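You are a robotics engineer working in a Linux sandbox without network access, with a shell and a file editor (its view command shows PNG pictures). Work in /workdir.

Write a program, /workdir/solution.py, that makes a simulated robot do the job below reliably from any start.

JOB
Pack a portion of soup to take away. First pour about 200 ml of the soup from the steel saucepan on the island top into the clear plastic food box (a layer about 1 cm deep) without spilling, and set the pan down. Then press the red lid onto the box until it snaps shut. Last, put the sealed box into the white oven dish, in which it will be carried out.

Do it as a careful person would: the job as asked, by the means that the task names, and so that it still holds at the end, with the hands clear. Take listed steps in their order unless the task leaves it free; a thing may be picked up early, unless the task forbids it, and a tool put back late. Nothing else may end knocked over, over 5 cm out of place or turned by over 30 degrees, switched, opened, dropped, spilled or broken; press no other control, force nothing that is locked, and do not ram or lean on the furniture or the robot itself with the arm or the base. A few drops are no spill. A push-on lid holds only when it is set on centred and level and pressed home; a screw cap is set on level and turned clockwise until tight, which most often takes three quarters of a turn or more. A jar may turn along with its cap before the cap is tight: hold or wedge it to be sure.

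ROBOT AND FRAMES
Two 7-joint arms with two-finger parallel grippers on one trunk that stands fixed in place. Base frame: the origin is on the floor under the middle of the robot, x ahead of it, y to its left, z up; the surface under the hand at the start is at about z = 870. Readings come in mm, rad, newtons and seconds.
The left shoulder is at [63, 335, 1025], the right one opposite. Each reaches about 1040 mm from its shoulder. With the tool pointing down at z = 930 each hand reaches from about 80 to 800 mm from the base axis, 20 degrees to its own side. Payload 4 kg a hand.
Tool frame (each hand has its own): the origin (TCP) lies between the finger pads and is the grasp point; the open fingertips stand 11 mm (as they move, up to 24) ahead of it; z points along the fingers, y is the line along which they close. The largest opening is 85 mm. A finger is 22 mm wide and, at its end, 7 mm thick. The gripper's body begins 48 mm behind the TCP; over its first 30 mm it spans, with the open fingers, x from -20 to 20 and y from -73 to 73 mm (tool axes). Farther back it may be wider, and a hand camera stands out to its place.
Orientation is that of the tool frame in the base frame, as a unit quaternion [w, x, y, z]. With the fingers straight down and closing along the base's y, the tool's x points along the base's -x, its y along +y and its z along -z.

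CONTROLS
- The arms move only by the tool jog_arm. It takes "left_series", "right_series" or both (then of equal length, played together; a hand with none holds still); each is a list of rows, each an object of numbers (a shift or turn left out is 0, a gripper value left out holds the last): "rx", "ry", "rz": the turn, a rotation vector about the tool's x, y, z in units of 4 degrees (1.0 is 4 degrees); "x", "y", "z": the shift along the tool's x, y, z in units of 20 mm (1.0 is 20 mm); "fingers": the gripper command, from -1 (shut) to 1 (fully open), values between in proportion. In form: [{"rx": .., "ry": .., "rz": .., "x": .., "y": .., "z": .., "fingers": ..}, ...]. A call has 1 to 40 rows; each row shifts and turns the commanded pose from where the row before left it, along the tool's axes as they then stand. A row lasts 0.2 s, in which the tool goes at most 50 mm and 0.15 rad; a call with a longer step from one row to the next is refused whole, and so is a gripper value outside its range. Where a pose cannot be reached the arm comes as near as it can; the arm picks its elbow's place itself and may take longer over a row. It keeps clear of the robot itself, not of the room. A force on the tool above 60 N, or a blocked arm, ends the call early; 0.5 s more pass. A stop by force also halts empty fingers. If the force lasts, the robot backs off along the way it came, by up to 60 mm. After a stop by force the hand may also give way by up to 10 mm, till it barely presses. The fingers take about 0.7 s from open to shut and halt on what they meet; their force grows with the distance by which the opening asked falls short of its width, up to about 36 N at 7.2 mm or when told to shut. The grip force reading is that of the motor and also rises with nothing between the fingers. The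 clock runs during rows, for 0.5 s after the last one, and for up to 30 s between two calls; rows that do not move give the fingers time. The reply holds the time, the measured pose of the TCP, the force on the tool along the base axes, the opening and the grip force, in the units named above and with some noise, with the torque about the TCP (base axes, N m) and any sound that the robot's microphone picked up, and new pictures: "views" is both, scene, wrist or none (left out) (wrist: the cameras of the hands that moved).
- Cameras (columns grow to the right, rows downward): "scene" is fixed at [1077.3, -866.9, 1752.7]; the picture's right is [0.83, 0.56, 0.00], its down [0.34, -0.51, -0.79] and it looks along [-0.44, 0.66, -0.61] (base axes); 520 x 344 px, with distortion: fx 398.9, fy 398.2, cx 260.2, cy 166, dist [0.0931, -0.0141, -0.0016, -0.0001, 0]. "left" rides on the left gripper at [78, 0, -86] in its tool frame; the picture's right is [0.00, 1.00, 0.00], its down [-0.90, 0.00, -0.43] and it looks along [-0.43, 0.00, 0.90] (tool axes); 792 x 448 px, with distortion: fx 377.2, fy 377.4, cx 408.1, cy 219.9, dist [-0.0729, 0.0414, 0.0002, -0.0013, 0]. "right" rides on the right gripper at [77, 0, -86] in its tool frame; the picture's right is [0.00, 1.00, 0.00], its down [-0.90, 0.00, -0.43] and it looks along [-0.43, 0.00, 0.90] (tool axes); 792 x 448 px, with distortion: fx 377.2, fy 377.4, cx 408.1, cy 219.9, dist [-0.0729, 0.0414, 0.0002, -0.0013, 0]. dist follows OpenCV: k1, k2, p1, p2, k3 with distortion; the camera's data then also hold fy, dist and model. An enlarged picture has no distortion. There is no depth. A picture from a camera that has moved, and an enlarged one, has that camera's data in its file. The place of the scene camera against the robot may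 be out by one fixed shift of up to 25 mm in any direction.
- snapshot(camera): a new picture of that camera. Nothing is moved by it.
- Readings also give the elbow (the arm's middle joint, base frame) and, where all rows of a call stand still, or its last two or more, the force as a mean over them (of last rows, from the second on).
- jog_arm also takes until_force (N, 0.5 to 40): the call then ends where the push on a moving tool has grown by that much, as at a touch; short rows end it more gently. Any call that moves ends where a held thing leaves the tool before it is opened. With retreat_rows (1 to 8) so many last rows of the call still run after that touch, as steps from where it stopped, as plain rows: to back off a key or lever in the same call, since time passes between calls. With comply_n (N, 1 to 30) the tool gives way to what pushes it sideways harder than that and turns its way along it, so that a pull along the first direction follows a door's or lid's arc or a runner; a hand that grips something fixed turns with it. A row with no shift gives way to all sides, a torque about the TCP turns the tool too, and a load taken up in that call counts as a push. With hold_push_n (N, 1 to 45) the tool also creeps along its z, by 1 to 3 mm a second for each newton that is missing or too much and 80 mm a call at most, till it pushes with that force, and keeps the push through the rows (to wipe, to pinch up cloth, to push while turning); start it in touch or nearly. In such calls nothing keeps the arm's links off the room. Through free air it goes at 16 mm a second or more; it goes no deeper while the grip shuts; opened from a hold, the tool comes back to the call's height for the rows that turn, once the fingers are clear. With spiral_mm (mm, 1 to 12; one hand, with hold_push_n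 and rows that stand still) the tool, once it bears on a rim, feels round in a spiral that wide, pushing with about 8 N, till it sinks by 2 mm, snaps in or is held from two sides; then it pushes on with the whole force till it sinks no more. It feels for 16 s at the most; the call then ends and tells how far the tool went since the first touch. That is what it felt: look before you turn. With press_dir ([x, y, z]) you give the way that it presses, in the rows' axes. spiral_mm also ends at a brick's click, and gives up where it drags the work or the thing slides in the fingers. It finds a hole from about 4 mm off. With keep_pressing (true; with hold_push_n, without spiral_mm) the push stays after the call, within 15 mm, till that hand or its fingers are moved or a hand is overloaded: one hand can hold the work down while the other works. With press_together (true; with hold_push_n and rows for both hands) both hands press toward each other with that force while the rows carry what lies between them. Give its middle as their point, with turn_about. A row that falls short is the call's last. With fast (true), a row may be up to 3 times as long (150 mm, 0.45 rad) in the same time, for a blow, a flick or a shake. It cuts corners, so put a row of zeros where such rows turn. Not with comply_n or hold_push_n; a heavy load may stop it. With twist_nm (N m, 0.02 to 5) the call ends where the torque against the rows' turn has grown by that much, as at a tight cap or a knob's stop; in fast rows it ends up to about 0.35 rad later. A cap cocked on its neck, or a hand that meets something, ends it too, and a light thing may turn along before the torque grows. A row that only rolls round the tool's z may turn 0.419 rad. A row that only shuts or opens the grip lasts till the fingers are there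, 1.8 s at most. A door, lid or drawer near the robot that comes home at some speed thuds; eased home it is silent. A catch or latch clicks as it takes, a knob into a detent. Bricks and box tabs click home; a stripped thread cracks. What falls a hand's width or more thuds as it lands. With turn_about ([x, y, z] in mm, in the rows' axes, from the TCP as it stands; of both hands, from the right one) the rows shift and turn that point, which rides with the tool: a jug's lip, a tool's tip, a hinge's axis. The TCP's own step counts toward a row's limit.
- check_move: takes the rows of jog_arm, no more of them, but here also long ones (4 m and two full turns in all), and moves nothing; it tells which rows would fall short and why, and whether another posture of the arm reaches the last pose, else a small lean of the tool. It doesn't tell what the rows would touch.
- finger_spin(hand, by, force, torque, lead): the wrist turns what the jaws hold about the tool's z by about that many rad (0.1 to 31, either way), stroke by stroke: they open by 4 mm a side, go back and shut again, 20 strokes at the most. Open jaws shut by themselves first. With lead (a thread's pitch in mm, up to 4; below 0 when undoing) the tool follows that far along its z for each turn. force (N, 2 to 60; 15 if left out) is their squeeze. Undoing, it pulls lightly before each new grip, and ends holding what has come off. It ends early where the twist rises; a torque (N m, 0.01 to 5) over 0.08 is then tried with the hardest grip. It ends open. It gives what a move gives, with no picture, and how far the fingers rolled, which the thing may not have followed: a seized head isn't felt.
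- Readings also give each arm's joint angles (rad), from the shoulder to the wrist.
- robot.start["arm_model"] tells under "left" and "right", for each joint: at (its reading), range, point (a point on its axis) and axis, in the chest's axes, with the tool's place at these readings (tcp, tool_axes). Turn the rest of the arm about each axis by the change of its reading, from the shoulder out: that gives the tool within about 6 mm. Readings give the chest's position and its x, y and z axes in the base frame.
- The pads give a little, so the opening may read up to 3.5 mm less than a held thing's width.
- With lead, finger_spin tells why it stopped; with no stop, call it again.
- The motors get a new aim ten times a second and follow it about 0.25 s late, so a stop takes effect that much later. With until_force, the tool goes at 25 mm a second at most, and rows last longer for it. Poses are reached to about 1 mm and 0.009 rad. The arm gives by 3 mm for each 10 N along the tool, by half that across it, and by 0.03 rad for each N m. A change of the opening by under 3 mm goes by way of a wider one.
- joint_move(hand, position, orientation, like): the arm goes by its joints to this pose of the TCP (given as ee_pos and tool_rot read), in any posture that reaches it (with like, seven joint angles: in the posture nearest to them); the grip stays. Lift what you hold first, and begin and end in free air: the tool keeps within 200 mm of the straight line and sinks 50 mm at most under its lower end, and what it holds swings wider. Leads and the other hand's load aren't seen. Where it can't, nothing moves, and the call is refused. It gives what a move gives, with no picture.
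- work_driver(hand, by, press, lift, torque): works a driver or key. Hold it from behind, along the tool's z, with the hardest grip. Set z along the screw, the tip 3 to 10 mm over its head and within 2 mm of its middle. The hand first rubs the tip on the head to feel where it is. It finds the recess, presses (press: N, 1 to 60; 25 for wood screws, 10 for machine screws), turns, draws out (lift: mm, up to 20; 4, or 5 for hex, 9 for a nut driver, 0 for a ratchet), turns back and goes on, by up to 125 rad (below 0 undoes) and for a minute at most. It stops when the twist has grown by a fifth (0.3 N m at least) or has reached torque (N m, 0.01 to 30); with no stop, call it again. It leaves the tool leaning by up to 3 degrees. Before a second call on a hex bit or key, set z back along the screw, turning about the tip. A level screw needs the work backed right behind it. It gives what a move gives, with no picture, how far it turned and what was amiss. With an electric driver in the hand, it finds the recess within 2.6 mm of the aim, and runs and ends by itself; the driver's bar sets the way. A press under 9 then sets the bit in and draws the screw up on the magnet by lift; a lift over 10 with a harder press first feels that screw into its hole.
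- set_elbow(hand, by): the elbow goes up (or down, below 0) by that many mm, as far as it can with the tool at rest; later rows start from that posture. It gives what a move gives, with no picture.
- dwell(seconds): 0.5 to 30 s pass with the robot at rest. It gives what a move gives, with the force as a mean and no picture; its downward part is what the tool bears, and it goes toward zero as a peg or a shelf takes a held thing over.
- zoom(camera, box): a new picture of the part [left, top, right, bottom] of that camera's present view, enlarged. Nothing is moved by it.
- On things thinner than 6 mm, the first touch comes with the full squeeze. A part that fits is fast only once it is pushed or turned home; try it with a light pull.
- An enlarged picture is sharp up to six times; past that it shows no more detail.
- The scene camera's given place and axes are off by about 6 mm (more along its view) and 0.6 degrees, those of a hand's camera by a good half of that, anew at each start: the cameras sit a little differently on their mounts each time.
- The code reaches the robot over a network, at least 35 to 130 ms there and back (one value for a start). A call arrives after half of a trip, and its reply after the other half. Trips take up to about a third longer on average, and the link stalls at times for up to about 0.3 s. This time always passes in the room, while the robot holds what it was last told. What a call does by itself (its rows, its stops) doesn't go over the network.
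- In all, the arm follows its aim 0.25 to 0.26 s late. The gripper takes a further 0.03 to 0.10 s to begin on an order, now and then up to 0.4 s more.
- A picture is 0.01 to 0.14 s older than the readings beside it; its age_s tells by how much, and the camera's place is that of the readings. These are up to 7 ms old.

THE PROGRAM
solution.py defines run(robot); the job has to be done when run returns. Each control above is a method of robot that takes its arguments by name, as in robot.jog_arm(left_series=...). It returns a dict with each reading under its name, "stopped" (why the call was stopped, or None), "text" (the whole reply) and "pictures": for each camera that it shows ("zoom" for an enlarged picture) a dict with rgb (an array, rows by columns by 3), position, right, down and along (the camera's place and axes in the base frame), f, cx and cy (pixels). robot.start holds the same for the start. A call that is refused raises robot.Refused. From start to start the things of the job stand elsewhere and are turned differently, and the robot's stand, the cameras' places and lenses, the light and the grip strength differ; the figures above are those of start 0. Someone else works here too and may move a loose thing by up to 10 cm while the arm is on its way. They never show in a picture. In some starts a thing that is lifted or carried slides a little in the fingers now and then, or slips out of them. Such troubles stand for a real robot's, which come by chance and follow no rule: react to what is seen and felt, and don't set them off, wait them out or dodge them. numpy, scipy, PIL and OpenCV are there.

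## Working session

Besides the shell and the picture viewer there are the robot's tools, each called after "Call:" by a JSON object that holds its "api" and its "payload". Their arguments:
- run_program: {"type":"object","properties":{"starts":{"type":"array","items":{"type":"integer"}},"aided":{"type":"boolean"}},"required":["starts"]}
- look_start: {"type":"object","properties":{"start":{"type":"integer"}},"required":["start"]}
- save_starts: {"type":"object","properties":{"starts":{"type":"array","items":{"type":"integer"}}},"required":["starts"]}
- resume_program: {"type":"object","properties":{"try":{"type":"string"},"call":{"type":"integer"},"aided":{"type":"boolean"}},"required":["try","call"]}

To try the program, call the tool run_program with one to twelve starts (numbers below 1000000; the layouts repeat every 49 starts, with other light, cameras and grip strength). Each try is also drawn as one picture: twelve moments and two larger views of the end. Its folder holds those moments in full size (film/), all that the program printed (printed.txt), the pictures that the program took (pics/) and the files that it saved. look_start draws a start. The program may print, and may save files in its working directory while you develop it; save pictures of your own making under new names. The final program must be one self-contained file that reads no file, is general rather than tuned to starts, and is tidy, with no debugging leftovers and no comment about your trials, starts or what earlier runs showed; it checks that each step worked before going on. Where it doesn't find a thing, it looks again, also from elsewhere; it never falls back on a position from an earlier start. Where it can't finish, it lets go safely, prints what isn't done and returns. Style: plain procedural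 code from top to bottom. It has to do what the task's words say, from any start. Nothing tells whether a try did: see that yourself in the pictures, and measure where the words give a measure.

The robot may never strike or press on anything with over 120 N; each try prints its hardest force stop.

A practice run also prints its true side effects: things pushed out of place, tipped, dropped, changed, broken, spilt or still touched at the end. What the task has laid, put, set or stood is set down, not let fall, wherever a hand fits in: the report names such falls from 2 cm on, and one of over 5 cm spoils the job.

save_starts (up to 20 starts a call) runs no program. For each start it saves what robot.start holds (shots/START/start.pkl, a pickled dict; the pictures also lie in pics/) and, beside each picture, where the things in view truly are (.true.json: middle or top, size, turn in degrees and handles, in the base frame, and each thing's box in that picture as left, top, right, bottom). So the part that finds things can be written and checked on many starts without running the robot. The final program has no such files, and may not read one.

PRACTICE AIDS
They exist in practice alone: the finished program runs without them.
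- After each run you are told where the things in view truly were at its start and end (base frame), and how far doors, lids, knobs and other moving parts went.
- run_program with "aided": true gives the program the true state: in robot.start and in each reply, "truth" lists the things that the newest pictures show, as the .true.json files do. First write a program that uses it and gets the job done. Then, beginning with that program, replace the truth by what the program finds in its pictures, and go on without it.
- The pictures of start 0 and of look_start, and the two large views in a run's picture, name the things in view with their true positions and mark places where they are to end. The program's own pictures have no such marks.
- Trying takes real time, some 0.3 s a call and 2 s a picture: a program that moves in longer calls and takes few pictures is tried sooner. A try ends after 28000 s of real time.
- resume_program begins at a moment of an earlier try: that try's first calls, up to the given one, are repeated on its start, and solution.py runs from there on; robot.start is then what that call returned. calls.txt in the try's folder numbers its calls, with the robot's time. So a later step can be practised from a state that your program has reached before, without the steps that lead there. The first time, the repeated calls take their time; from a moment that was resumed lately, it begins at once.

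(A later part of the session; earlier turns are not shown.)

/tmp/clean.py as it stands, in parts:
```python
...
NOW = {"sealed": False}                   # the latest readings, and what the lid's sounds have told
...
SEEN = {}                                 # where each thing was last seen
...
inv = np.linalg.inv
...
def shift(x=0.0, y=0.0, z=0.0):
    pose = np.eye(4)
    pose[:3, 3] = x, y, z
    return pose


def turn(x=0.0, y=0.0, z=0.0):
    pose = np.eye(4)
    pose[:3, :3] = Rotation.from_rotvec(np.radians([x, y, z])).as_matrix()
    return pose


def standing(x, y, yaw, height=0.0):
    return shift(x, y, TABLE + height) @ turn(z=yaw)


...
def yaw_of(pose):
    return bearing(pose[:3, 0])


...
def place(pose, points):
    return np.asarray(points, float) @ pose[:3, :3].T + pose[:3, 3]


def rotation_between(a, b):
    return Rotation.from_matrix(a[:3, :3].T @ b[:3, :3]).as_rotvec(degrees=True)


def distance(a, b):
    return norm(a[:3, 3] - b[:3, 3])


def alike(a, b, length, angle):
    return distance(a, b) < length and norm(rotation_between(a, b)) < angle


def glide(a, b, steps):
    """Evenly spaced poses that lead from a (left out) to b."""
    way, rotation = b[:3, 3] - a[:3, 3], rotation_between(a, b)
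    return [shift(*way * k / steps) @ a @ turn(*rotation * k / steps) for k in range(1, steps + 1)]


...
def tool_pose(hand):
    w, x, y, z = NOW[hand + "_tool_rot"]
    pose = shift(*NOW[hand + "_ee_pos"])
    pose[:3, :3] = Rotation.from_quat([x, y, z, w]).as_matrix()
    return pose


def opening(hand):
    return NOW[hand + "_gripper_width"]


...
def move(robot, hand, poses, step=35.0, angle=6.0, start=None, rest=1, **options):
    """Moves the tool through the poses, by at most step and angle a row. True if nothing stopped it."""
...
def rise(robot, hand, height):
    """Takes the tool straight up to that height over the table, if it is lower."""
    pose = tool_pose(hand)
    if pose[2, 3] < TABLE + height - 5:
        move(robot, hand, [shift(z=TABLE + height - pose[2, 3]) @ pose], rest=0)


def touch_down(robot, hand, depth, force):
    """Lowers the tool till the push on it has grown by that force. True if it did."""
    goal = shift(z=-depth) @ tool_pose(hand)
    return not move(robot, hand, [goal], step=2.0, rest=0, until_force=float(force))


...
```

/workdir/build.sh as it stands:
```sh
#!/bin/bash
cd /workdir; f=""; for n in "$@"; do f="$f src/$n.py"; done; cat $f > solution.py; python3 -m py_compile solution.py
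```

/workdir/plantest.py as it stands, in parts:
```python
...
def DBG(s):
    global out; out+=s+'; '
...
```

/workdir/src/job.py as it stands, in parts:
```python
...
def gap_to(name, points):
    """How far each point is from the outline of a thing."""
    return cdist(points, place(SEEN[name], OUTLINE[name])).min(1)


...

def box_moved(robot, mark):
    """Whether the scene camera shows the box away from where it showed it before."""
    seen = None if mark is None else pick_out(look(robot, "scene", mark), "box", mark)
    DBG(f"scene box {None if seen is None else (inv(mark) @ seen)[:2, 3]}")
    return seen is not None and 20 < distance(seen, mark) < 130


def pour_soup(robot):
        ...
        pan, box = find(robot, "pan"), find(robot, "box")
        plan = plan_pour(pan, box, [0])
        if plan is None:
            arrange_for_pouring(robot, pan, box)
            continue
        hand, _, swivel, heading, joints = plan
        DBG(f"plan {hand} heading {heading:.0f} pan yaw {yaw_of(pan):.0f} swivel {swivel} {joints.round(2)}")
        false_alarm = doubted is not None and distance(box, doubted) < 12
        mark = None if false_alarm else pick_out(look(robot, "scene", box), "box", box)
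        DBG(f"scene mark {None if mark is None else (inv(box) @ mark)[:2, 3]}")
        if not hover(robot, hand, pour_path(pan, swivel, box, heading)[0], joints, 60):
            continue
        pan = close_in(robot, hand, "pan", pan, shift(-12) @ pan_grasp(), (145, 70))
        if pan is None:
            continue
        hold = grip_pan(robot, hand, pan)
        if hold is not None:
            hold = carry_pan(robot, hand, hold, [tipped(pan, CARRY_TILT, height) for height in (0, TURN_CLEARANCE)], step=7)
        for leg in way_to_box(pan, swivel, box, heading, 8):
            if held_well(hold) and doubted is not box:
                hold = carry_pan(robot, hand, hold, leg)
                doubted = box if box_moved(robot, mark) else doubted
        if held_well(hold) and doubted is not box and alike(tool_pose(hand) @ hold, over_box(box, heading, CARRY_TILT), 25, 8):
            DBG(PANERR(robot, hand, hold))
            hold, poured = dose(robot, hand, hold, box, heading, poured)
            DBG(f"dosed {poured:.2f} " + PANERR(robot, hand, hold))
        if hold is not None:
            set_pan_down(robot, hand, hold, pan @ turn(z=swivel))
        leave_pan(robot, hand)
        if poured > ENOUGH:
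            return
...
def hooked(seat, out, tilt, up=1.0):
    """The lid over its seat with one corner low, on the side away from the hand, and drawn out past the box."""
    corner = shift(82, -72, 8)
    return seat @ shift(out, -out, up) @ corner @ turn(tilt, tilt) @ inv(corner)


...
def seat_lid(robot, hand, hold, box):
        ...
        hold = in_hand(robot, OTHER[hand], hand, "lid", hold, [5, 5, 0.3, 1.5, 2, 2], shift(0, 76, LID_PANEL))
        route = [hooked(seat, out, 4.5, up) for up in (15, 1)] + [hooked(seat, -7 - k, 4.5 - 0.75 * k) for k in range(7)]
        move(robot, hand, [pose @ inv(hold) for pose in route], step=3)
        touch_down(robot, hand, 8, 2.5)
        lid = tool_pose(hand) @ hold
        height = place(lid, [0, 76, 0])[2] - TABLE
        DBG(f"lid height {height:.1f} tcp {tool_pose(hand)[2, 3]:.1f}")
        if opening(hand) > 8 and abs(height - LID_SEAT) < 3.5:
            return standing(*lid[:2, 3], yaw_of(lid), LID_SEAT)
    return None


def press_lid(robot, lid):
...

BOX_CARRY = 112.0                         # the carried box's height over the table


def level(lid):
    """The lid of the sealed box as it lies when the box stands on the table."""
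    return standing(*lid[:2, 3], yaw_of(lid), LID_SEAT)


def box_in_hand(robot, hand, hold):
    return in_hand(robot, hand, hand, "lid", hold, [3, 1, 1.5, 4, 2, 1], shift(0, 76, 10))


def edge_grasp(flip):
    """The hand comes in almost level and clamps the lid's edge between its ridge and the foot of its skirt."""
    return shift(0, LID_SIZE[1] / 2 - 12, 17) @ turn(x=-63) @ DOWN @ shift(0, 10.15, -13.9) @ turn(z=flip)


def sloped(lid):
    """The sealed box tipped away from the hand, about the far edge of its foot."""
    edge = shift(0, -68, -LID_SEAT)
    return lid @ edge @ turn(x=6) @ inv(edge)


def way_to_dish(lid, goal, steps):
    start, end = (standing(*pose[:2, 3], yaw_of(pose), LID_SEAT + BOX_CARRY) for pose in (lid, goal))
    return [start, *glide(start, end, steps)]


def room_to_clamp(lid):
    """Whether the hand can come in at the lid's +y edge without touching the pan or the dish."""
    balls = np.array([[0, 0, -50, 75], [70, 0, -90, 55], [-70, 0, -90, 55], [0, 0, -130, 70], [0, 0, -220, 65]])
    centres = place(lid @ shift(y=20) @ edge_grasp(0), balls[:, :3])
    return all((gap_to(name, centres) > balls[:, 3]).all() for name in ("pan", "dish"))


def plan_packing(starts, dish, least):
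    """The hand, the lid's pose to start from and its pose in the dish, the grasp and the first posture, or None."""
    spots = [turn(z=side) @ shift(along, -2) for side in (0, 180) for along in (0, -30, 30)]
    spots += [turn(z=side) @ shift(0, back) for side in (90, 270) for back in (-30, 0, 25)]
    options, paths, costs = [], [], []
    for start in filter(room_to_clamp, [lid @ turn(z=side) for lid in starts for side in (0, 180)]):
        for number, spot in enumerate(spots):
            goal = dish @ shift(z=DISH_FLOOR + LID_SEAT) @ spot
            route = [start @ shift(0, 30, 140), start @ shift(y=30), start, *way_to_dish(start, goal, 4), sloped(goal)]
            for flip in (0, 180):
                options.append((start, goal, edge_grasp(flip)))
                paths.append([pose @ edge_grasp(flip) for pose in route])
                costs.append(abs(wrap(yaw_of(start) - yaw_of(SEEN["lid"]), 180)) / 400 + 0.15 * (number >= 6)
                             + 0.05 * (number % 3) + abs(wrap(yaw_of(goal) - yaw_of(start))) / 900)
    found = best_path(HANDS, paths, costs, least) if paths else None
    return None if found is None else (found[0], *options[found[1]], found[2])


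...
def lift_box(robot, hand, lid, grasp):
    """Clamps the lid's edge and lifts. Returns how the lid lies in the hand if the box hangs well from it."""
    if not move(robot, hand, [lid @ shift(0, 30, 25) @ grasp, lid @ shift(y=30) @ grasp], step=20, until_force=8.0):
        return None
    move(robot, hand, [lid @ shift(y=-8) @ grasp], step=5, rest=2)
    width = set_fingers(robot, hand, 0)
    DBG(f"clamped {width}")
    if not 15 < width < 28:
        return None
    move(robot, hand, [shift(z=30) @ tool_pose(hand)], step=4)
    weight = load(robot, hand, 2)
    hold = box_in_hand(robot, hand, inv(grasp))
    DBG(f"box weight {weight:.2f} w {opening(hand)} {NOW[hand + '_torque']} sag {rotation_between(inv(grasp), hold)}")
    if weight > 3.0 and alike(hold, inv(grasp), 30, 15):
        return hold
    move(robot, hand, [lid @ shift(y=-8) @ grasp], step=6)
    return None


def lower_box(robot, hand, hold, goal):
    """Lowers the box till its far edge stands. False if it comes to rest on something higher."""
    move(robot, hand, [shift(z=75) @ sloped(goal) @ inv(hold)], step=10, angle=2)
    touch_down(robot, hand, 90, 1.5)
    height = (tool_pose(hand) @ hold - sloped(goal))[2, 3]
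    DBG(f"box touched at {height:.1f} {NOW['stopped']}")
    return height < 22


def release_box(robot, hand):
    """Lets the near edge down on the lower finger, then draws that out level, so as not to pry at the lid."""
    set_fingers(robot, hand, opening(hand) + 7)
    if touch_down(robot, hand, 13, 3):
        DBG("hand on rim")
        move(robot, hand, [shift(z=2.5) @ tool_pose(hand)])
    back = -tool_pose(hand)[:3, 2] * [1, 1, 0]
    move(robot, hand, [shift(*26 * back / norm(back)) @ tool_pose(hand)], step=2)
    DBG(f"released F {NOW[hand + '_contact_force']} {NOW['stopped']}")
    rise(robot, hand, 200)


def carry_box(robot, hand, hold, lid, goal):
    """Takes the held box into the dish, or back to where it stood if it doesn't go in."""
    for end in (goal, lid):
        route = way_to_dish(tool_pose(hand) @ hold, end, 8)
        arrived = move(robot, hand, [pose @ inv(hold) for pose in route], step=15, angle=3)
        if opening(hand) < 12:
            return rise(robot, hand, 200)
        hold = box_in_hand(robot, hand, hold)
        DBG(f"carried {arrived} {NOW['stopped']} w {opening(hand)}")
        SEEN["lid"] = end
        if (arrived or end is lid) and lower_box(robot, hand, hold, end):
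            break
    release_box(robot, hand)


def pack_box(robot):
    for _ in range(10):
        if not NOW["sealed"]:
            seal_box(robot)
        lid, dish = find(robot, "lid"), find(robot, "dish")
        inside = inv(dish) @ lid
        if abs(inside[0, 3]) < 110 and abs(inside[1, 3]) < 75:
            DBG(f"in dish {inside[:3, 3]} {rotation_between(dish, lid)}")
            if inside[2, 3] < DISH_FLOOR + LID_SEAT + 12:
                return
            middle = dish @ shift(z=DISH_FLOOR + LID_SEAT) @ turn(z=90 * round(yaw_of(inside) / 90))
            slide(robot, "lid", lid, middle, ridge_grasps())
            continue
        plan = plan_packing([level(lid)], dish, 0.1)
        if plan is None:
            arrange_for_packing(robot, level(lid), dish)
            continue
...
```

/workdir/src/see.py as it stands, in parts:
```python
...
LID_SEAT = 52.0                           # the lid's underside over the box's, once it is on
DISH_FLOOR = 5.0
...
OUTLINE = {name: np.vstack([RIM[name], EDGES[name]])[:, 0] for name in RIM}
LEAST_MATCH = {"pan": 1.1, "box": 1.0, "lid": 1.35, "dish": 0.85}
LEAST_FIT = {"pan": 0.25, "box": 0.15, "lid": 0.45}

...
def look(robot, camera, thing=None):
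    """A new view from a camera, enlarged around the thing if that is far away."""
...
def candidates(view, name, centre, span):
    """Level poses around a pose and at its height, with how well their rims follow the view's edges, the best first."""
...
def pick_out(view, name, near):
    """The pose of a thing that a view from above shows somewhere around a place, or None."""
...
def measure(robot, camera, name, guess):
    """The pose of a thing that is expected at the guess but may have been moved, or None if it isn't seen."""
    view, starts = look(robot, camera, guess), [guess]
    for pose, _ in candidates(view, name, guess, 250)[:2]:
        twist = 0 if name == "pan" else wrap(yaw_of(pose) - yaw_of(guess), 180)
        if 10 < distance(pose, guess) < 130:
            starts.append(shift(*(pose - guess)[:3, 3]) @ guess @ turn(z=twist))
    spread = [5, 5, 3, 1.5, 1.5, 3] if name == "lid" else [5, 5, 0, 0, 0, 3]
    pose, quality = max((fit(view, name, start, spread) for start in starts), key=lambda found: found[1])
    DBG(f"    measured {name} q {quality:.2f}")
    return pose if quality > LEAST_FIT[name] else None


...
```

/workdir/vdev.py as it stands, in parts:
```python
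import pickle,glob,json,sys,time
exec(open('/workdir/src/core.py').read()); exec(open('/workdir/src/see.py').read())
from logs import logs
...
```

```bash
cd /workdir; export MALLOC_TRIM_THRESHOLD_=1000000000 MALLOC_MMAP_THRESHOLD_=1000000000 OMP_NUM_THREADS=1 OPENBLAS_NUM_THREADS=1
python3 - <<'E'
def rep(s,a,b):
    assert s.count(a)==1,(s.count(a),a)
    return s.replace(a,b)
s=open('src/see.py').read()
s=rep(s,'"box": 1.0, "lid": 1.35','"box": 0.95, "lid": 1.35')
s=rep(s,'"box": 0.15,','"box": 0.14,')
s=rep(s,'candidates(view, name, guess, 250)[:2]','candidates(view, name, guess, 250)[:4]')
open('src/see.py','w').write(s)
s=open('src/job.py').read()
s=rep(s,'''def box_moved(robot, mark):
    """Whether the scene camera shows the box away from where it showed it before."""
    seen = None if mark is None else pick_out(look(robot, "scene", mark), "box", mark)
    DBG(f"scene box {None if seen is None else (inv(mark) @ seen)[:2, 3]}")
    return seen is not None and 20 < distance(seen, mark) < 130
''','''def box_outlines(robot, box):
    return candidates(look(robot, "scene", box), "box", box, 250)


def box_moved(robot, box, outlines):
    """Whether the scene camera shows the box's outline where it showed none before."""
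    return any(score > 0.58 and all(distance(pose, old) > 22 for old, _ in outlines[:4])
               for pose, score in box_outlines(robot, box)[:1])
''')
s=rep(s,'''        mark = None if false_alarm else pick_out(look(robot, "scene", box), "box", box)
        DBG(f"scene mark {None if mark is None else (inv(box) @ mark)[:2, 3]}")
''','''        outlines = box_outlines(robot, box)
''')
s=rep(s,'''                doubted = box if box_moved(robot, mark) else doubted
''','''                if not false_alarm and box_moved(robot, box, outlines):
                    DBG("BOX MOVED")
                    doubted = box
''')
s=rep(s,'turn(tilt, tilt)','turn(tilt, 1.6 * tilt)')
s=rep(s,'''            return standing(*lid[:2, 3], yaw_of(lid), LID_SEAT)
    return None
''','''            return standing(*lid[:2, 3], yaw_of(lid), LID_SEAT)
        box = box @ shift(-12, 12)
    return None
''')
s=rep(s,'''BOX_CARRY = 112.0                         # the carried box's height over the table
''','''BOX_CARRY = 115.0                         # the carried box's height over the table
BOX_TILT = 18.0                           # so that the soup runs toward the hand and has less leverage on the grip
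''')
s=rep(s,'''def sloped(lid):
    """The sealed box tipped away from the hand, about the far edge of its foot."""
    edge = shift(0, -68, -LID_SEAT)
    return lid @ edge @ turn(x=6) @ inv(edge)


def way_to_dish(lid, goal, steps):
    start, end = (standing(*pose[:2, 3], yaw_of(pose), LID_SEAT + BOX_CARRY) for pose in (lid, goal))
    return [start, *glide(start, end, steps)]
''','''def sloped(lid, tilt, height):
    """The sealed box tipped toward the hand, about the near edge of its foot, with that edge raised so high."""
    edge = shift(0, 68, -LID_SEAT)
    return shift(z=height) @ lid @ edge @ turn(x=-tilt) @ inv(edge)


def way_to_dish(lid, goal, steps):
    return [sloped(pose, BOX_TILT, BOX_CARRY) for pose in [level(lid), *glide(level(lid), level(goal), steps)]]
''')
s=rep(s,'''    centres = place(lid @ shift(y=20) @ edge_grasp(0), balls[:, :3])
    return all((gap_to(name, centres) > balls[:, 3]).all() for name in ("pan", "dish"))
''','''    return all((gap_to(name, place(pose @ edge_grasp(0), balls[:, :3])) > balls[:, 3]).all()
               for pose in (lid @ shift(y=20), sloped(lid, 10, 0)) for name in ("pan", "dish"))
''')
s=rep(s,'[0, 0, -130, 70], [0, 0, -220, 65]])','[0, 0, -130, 70], [0, 0, -220, 65],\n                      [0, 0, -310, 70]])')
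s=rep(s,'''            route = [start @ shift(0, 30, 140), start @ shift(y=30), start, *way_to_dish(start, goal, 4), sloped(goal)]
''','''            route = [start @ shift(0, 30, 140), start @ shift(y=30), start, sloped(start, 10, 0),
                     *way_to_dish(start, goal, 4), sloped(goal, -6, 14)]
''')
s=rep(s,'''    move(robot, hand, [shift(z=30) @ tool_pose(hand)], step=4)
    weight''','''    route = [lid @ shift(0, -8, -2), sloped(lid, 10, -2), sloped(lid, BOX_TILT, 30)]
    move(robot, hand, [pose @ grasp for pose in route], step=3, angle=1.5)
    weight''')
s=rep(s,'''    if weight > 3.0 and alike(hold, inv(grasp), 30, 15):
        return hold
    move(robot, hand, [lid @ shift(y=-8) @ grasp], step=6)
''','''    if weight > 3.0 and alike(hold, inv(grasp), 25, 6):
        return hold
    move(robot, hand, [shift(z=3) @ lid @ grasp], step=4, angle=2)
''')
s=rep(s,'''    """Lowers the box till its far edge stands. False if it comes to rest on something higher."""
    move(robot, hand, [shift(z=75) @ sloped(goal) @ inv(hold)], step=10, angle=2)
    touch_down(robot, hand, 90, 1.5)
    height = (tool_pose(hand) @ hold - sloped(goal))[2, 3]
    DBG(f"box touched at {height:.1f} {NOW['stopped']}")
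    return height < 22


def release_box(robot, hand):
''','''    """Lowers the box and tips it over, till its far edge stands. Returns how high the near edge then is."""
    route = [sloped(goal, tilt, height) for tilt, height in ((BOX_TILT, 75), (10, 54), (0, 37), (-6, 29), (-6, 0))]
    move(robot, hand, [pose @ inv(hold) for pose in route], step=3, angle=2, rest=0, until_force=1.5)
    DBG(f"box touched at {place(inv(goal) @ tool_pose(hand) @ hold, [0, 68, -LID_SEAT])[2] + LID_SEAT:.1f} {rotation_between(goal, tool_pose(hand) @ hold)} {NOW[hand + '_contact_force']} {NOW[hand + '_torque']}")
    return place(inv(goal) @ tool_pose(hand) @ hold, [0, 68, -LID_SEAT])[2] + LID_SEAT


def release_box(robot, hand, height):
''')
s=rep(s,'if touch_down(robot, hand, 13, 3):','if touch_down(robot, hand, height, 3):')
s=rep(s,'''    for end in (goal, lid):
        route = way_to_dish(tool_pose(hand) @ hold, end, 8)
        arrived = move(robot, hand, [pose @ inv(hold) for pose in route], step=15, angle=3)
        if opening(hand) < 12:
            return rise(robot, hand, 200)
        hold = box_in_hand(robot, hand, hold)
        DBG(f"carried {arrived} {NOW['stopped']} w {opening(hand)}")
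        SEEN["lid"] = end
        if (arrived or end is lid) and lower_box(robot, hand, hold, end):
            break
    release_box(robot, hand)
''','''    for end in (goal, lid):
        route = way_to_dish(tool_pose(hand) @ hold @ inv(sloped(np.eye(4), BOX_TILT, 0)), end, 8)
        arrived = move(robot, hand, [pose @ inv(hold) for pose in route], step=15, angle=3)
        if opening(hand) < 12:
            return rise(robot, hand, 200)
        seen = box_in_hand(robot, hand, hold)
        hold = seen if alike(seen, hold, 25, 6) else hold
        DBG(f"carried {arrived} {NOW['stopped']} w {opening(hand)} {NOW[hand + '_torque']}")
        SEEN["lid"] = end
        if arrived or end is lid:
            height = lower_box(robot, hand, hold, end)
            if height < 40 or end is lid:
                return release_box(robot, hand, height)
''')
s=rep(s,'''            release_box(robot, hand)
''','''            release_box(robot, hand, 5)
''')
s=rep(s,'if inside[2, 3] < DISH_FLOOR + LID_SEAT + 12:','if inside[2, 3] < DISH_FLOOR + LID_SEAT + 20 and inside[2, 2] > 0.996:')
open('src/job.py','w').write(s)
E
cat plantest.py; ./build.sh core see job aid; (time python3 plantest.py a) 2>&1 | tail -60
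```

```text
import sys,time,json,pickle
exec(open('solution.py').read())
what=sys.argv[1]
def find(r,n): return SEEN[n]
def DBG(s):
    global out; out+=s+'; '
def slide(robot,name,pose,goal,grasps):
    paths = [[shift(z=130) @ pose @ grasp] + [way @ grasp for way in [pose, *glide(pose, goal, 6)]] for grasp in grasps]
    f=best_path(HANDS, paths, np.zeros(len(paths)))
    DBG('SLIDE IMPOSSIBLE' if f is None else f[0][0]); SEEN[name]=goal
def swing(*a): return True
def set_fingers(*a): pass
for i in (list(map(int,sys.argv[2:])) or range(49)):
    s=pickle.load(open(f'shots/{i}/start.pkl','rb')); note(s)
    for hand in HANDS: MOUNTS[hand] = inv(tool_pose(hand)) @ camera_pose(s["pictures"][hand])
    for t in json.load(open(f'shots/{i}/pics/000_scene.true.json'))['things']: TRUTH[t['name']]=t
    for n in ('pan','box','lid','dish'): SEEN[n]=true_pose(n)
    FOOTING[:]=[SEEN[n][:2,3] for n in SEEN]
    t0=time.time(); out=f'{i} '
    try:
        for k in range(4):
            p=plan_pour(SEEN['pan'],SEEN['box'],[0])
            if p: break
            arrange_for_pouring(None,SEEN['pan'],SEEN['box'])
        out+=f"pour {p[0][0]} yaw {yaw_of(SEEN['pan']):.0f} +{p[2]:.0f} > {wrap(p[3]):.0f} (bearing {bearing(SEEN['box'][:3,3]-SEEN['pan'][:3,3]):.0f} {distance(SEEN['box'],SEEN['pan']):.0f}) "
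        SEEN['pan']=SEEN['pan']@turn(z=p[2])
        p=plan_lid(SEEN['lid'],SEEN['box']); out+=f'| lid {p[0][0]} {np.degrees(np.arccos(-p[3][2,2])):.0f} '
        watch(None,OTHER[p[0]],p[2],yaw_of(p[2])-90,[p[2]@shift(z=52)@STANDBY@p[3],p[2]@shift(z=52)@p[3]])
        SEEN['lid']=SEEN['box']@shift(z=52); dish=SEEN['dish']
        for k in range(4):
            p=plan_packing([SEEN['lid']],dish,0.1)
            if p: break
            arrange_for_packing(None,SEEN['lid'],dish)
        out+=f"| pack {p[0][0]} {wrap(yaw_of(p[1])-90):.0f}>{wrap(yaw_of(p[2])-90):.0f} {'AB'[round(yaw_of(inv(dish)@p[2])/90)%2]}"
    except RuntimeError as e: out+='FAIL '+str(e)
    print(out.replace('  view ','').replace('station ',''),f'({time.time()-t0:.0f})',flush=True)
0 pour r yaw 46 +60 > 106 (bearing 92 375) | lid l 0 right az -100 (45, 460) cost 0.32; arrange box [0. 0.] twist 75; l; | pack l -103>-39 A (2)
1 twist pan by -40; r; pour r yaw 75 +10 > 95 (bearing 111 324) | lid r 0 left az -75 (45, 460) cost 0.24; arrange box [0. 0.] twist 60; l; | pack l -136>-54 B (3)
2 pour r yaw -2 +80 > 78 (bearing 106 471) | lid r 0 left az 0 (45, 460) cost 0.00; arrange box [0. 0.] twist 30; l; | pack r 126>79 A (2)
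3 pour r yaw -90 +60 > -30 (bearing 86 410) | lid l 0 right az -100 (45, 460) cost 0.32; arrange box [0. 0.] twist 60; r; | pack l -101>-18 B (1)
4 pour r yaw -86 +0 > -86 (bearing 142 339) | lid r 0 left az -75 (45, 460) cost 0.24; arrange box [0. 0.] twist 60; l; | pack l -130>-25 A (2)
5 twist pan by -40; r; pour r yaw 74 +20 > 114 (bearing 100 265) | lid l 0 right az -100 (45, 460) cost 0.32; arrange box [0. 0.] twist -75; r; | pack l -91>-61 A (3)
6 twist pan by -120; r; pour r yaw 86 +40 > 126 (bearing 83 513) | lid l 0 right az 25 (45, 460) cost 0.04; | pack r 67>-6 B (1)
7 twist pan by -120; r; pour r yaw 67 +30 > 127 (bearing 99 605) | lid l 0 right az 100 (45, 460) cost 0.28; arrange box [0. 0.] twist -75; l; | pack l -95>-92 A (3)
8 pour r yaw -18 +70 > 122 (bearing 124 399) | lid r 0 left az 25 (45, 460) cost 0.04; | pack l -129>-15 A (1)
9 pour r yaw 44 +0 > 104 (bearing 106 366) | lid r 0 left az 50 (45, 460) cost 0.12; arrange box [0. 0.] twist 30; r; | pack l -115>-77 B (2)
10 twist pan by -20; r; pour r yaw 106 +20 > 126 (bearing 88 378) | lid l 0 right az -75 (45, 460) cost 0.24; arrange box [0. 0.] twist -75; l; | pack l -86>6 B (2)
11 twist pan by -60; r; pour r yaw 58 +20 > 98 (bearing 91 305) | lid r 0 left az -75 (45, 460) cost 0.24; arrange box [0. 0.] twist -75; l; | pack l -89>-43 A (2)
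12 draw box [-60.6 -35. ]; l; pour r yaw 71 +30 > 131 (bearing 103 356) | lid l 0 right az 50 (45, 460) cost 0.12; arrange box [0. 0.] twist 60; r; | pack l -108>-64 A (4)
13 pour r yaw -85 +0 > -45 (bearing 97 411) | lid l 0 right az 100 (45, 460) cost 0.28; arrange box [0. 0.] twist 75; l; | pack l -116>-1 B (1)
14 twist pan by -40; r; pour r yaw 104 +0 > 104 (bearing 67 320) | lid l 0 right az -75 (45, 460) cost 0.24; arrange box [0. 0.] twist -60; l; | pack l -84>-41 A (2)
15 pour r yaw 82 +20 > 102 (bearing 97 368) | lid r 0 left az 50 (45, 460) cost 0.12; arrange box [0. 0.] twist 30; r; | pack l -127>-31 B (2)
16 pour l yaw 24 +30 > 84 (bearing 165 353) | lid l 0 right az 50 (45, 460) cost 0.12; arrange box [0. 0.] twist 60; l; | pack l -82>22 B (2)
17 pour r yaw 97 +20 > 117 (bearing 92 321) | lid r 0 left az 0 (45, 460) cost 0.00; | pack l -83>-5 B (1)
18 pour r yaw -34 +60 > 86 (bearing 112 608) | lid l 0 right az 100 (45, 460) cost 0.28; arrange box [0. 0.] twist -60; l; | pack r 117>53 A (2)
19 pour r yaw 83 +40 > 123 (bearing 93 249) | lid l 0 right az 0 (45, 460) cost 0.00; | pack l -105>14 A (1)
20 pour r yaw 47 +0 > 107 (bearing 111 394) | lid l 0 right az -50 (45, 460) cost 0.16; arrange box [0. 0.] twist -75; l; | pack l -108>5 B (2)
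21 draw box [-120.    0.]; r; pour r yaw 26 +0 > 86 (bearing 93 403) | lid r 0 left az 0 (45, 460) cost 0.00; arrange box [0. 0.] twist -30; r; | pack r 60>83 B (4)
22 draw box [-120.    0.]; r; pour r yaw 25 +0 > 105 (bearing 111 426) | lid r 0 left az 75 (45, 460) cost 0.20; arrange box [0. 0.] twist -75; r; | pack l -70>-62 A (4)
23 pour r yaw 74 +20 > 94 (bearing 90 244) | lid r 0 left az -25 (45, 460) cost 0.08; arrange box [0. 0.] twist -30; r; | pack l -90>-25 B (2)
24 pour r yaw -8 +60 > 112 (bearing 125 314) | lid r 0 left az -75 (45, 460) cost 0.24; arrange box [0. 0.] twist 75; r; | pack r 73>-8 B (1)
25 twist pan by 60; r; pour r yaw -108 +40 > -68 (bearing 80 444) | lid r 0 left az 75 (45, 460) cost 0.20; arrange box [0. 0.] twist -60; r; | pack l -50>-80 A (2)
26 twist pan by -80; r; pour r yaw 95 +20 > 115 (bearing 94 280) | lid l 0 right az 0 (45, 460) cost 0.00; | pack l -111>-34 A (2)
27 twist pan by -60; r; pour r yaw 92 +40 > 132 (bearing 97 406) | lid l 0 right az 50 (45, 460) cost 0.12; arrange box [0. 0.] twist -60; l; | pack r 119>32 A (3)
28 twist pan by 60; r; pour l yaw -89 +0 > 51 (bearing 75 350) | lid r 0 left az 75 (45, 460) cost 0.20; arrange box [0. 0.] twist 30; r; | pack l -117>-49 A (2)
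29 pour r yaw -43 +0 > -43 (bearing 95 528) | lid l 0 right az -25 (45, 460) cost 0.08; | pack r 106>13 B (1)
30 twist pan by -20; r; pour r yaw 97 +20 > 117 (bearing 94 387) | lid l 0 right az 0 (45, 460) cost 0.00; | pack l -96>-26 A (2)
31 twist pan by -80; r; pour r yaw 81 +20 > 101 (bearing 82 473) | lid l 0 right az 0 (45, 460) cost 0.00; arrange box [0. 0.] twist 30; l; | pack l -117>-80 A (2)
32 twist pan by -100; r; pour r yaw 83 +20 > 103 (bearing 89 287) | lid l 0 right az -125 (40, 620) cost 0.70; arrange box [0. 0.] twist 60; r; | pack l -98>8 B (2)
33 draw box [-70.   0.]; l; twist pan by -80; r; pour r yaw 72 +40 > 112 (bearing 78 483) | lid r 0 left az 0 (45, 460) cost 0.00; | pack r 114>29 A (3)
34 draw box [-60.6 -35. ]; r; twist pan by -40; r; pour r yaw 47 +30 > 107 (bearing 98 526) | lid l 0 right az 50 (45, 460) cost 0.12; arrange box [0. 0.] twist -60; l; | pack r 105>77 B (5)
35 draw box [-70.   0.]; r; pour r yaw 2 +50 > 102 (bearing 112 395) | lid l 0 right az -100 (45, 460) cost 0.32; arrange box [0. 0.] twist 75; r; | pack l -95>-14 B (3)
36 twist pan by -60; r; pour r yaw 17 +0 > 117 (bearing 109 485) | lid r 0 left az 0 (45, 460) cost 0.00; | pack l -81>-29 A (2)
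37 twist pan by 40; r; pour r yaw -94 +60 > -34 (bearing 87 376) | lid l 0 right az 0 (45, 460) cost 0.00; | pack l -114>-57 A (2)
38 twist pan by -100; r; pour l yaw -10 +0 > 50 (bearing 73 328) | lid l 0 right az 25 (45, 460) cost 0.04; arrange box [0. 0.] twist 45; l; | pack l -96>-57 A (2)
39 twist pan by -100; r; pour r yaw 75 +0 > 75 (bearing 71 244) | lid l 0 right az 0 (45, 460) cost 0.00; | pack l -105>-21 B (2)
40 pour r yaw 71 +0 > 131 (bearing 116 502) | lid l 0 right az -25 (45, 460) cost 0.08; | pack r 134>15 B (1)
41 pour r yaw 62 +20 > 102 (bearing 115 324) | lid l 0 right az 0 (45, 460) cost 0.00; | pack l -95>-58 B (1)
42 pour r yaw -16 +0 > 124 (bearing 123 426) | lid l 0 right az 100 (45, 460) cost 0.28; arrange box [0. 0.] twist 75; l; | pack l -118>-39 B (2)
43 twist pan by -140; r; pour r yaw 61 +30 > 121 (bearing 91 420) | lid l 0 right az 0 (45, 460) cost 0.00; | pack l -125>-63 B (2)
44 pour r yaw -101 +0 > -41 (bearing 78 457) | lid l 0 right az 25 (45, 460) cost 0.04; arrange box [0. 0.] twist -90; r; | pack r 116>78 B (1)
45 draw box [-110.  -190.5]; l; twist pan by -80; r; pour r yaw 32 +40 > 112 (bearing 109 462) | lid r 0 left az 50 (45, 460) cost 0.12; arrange box [0. 0.] twist 30; r; | pack r 83>34 B (4)
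46 pour r yaw 9 +50 > 109 (bearing 121 328) | lid r 0 left az 0 (45, 460) cost 0.00; arrange box [0. 0.] twist 60; r; | pack l -116>16 A (2)
47 pour r yaw 58 +30 > 118 (bearing 114 271) | lid r 0 left az 25 (45, 460) cost 0.04; | pack l -106>-54 A (1)
48 twist pan by 120; r; pour r yaw -78 +40 > -38 (bearing 112 588) | lid r 0 left az -75 (45, 460) cost 0.24; arrange box [0. 0.] twist -60; l; | pack r 117>60 A (2)

real	1m39.439s
user	1m39.055s
sys	0m0.099s
```

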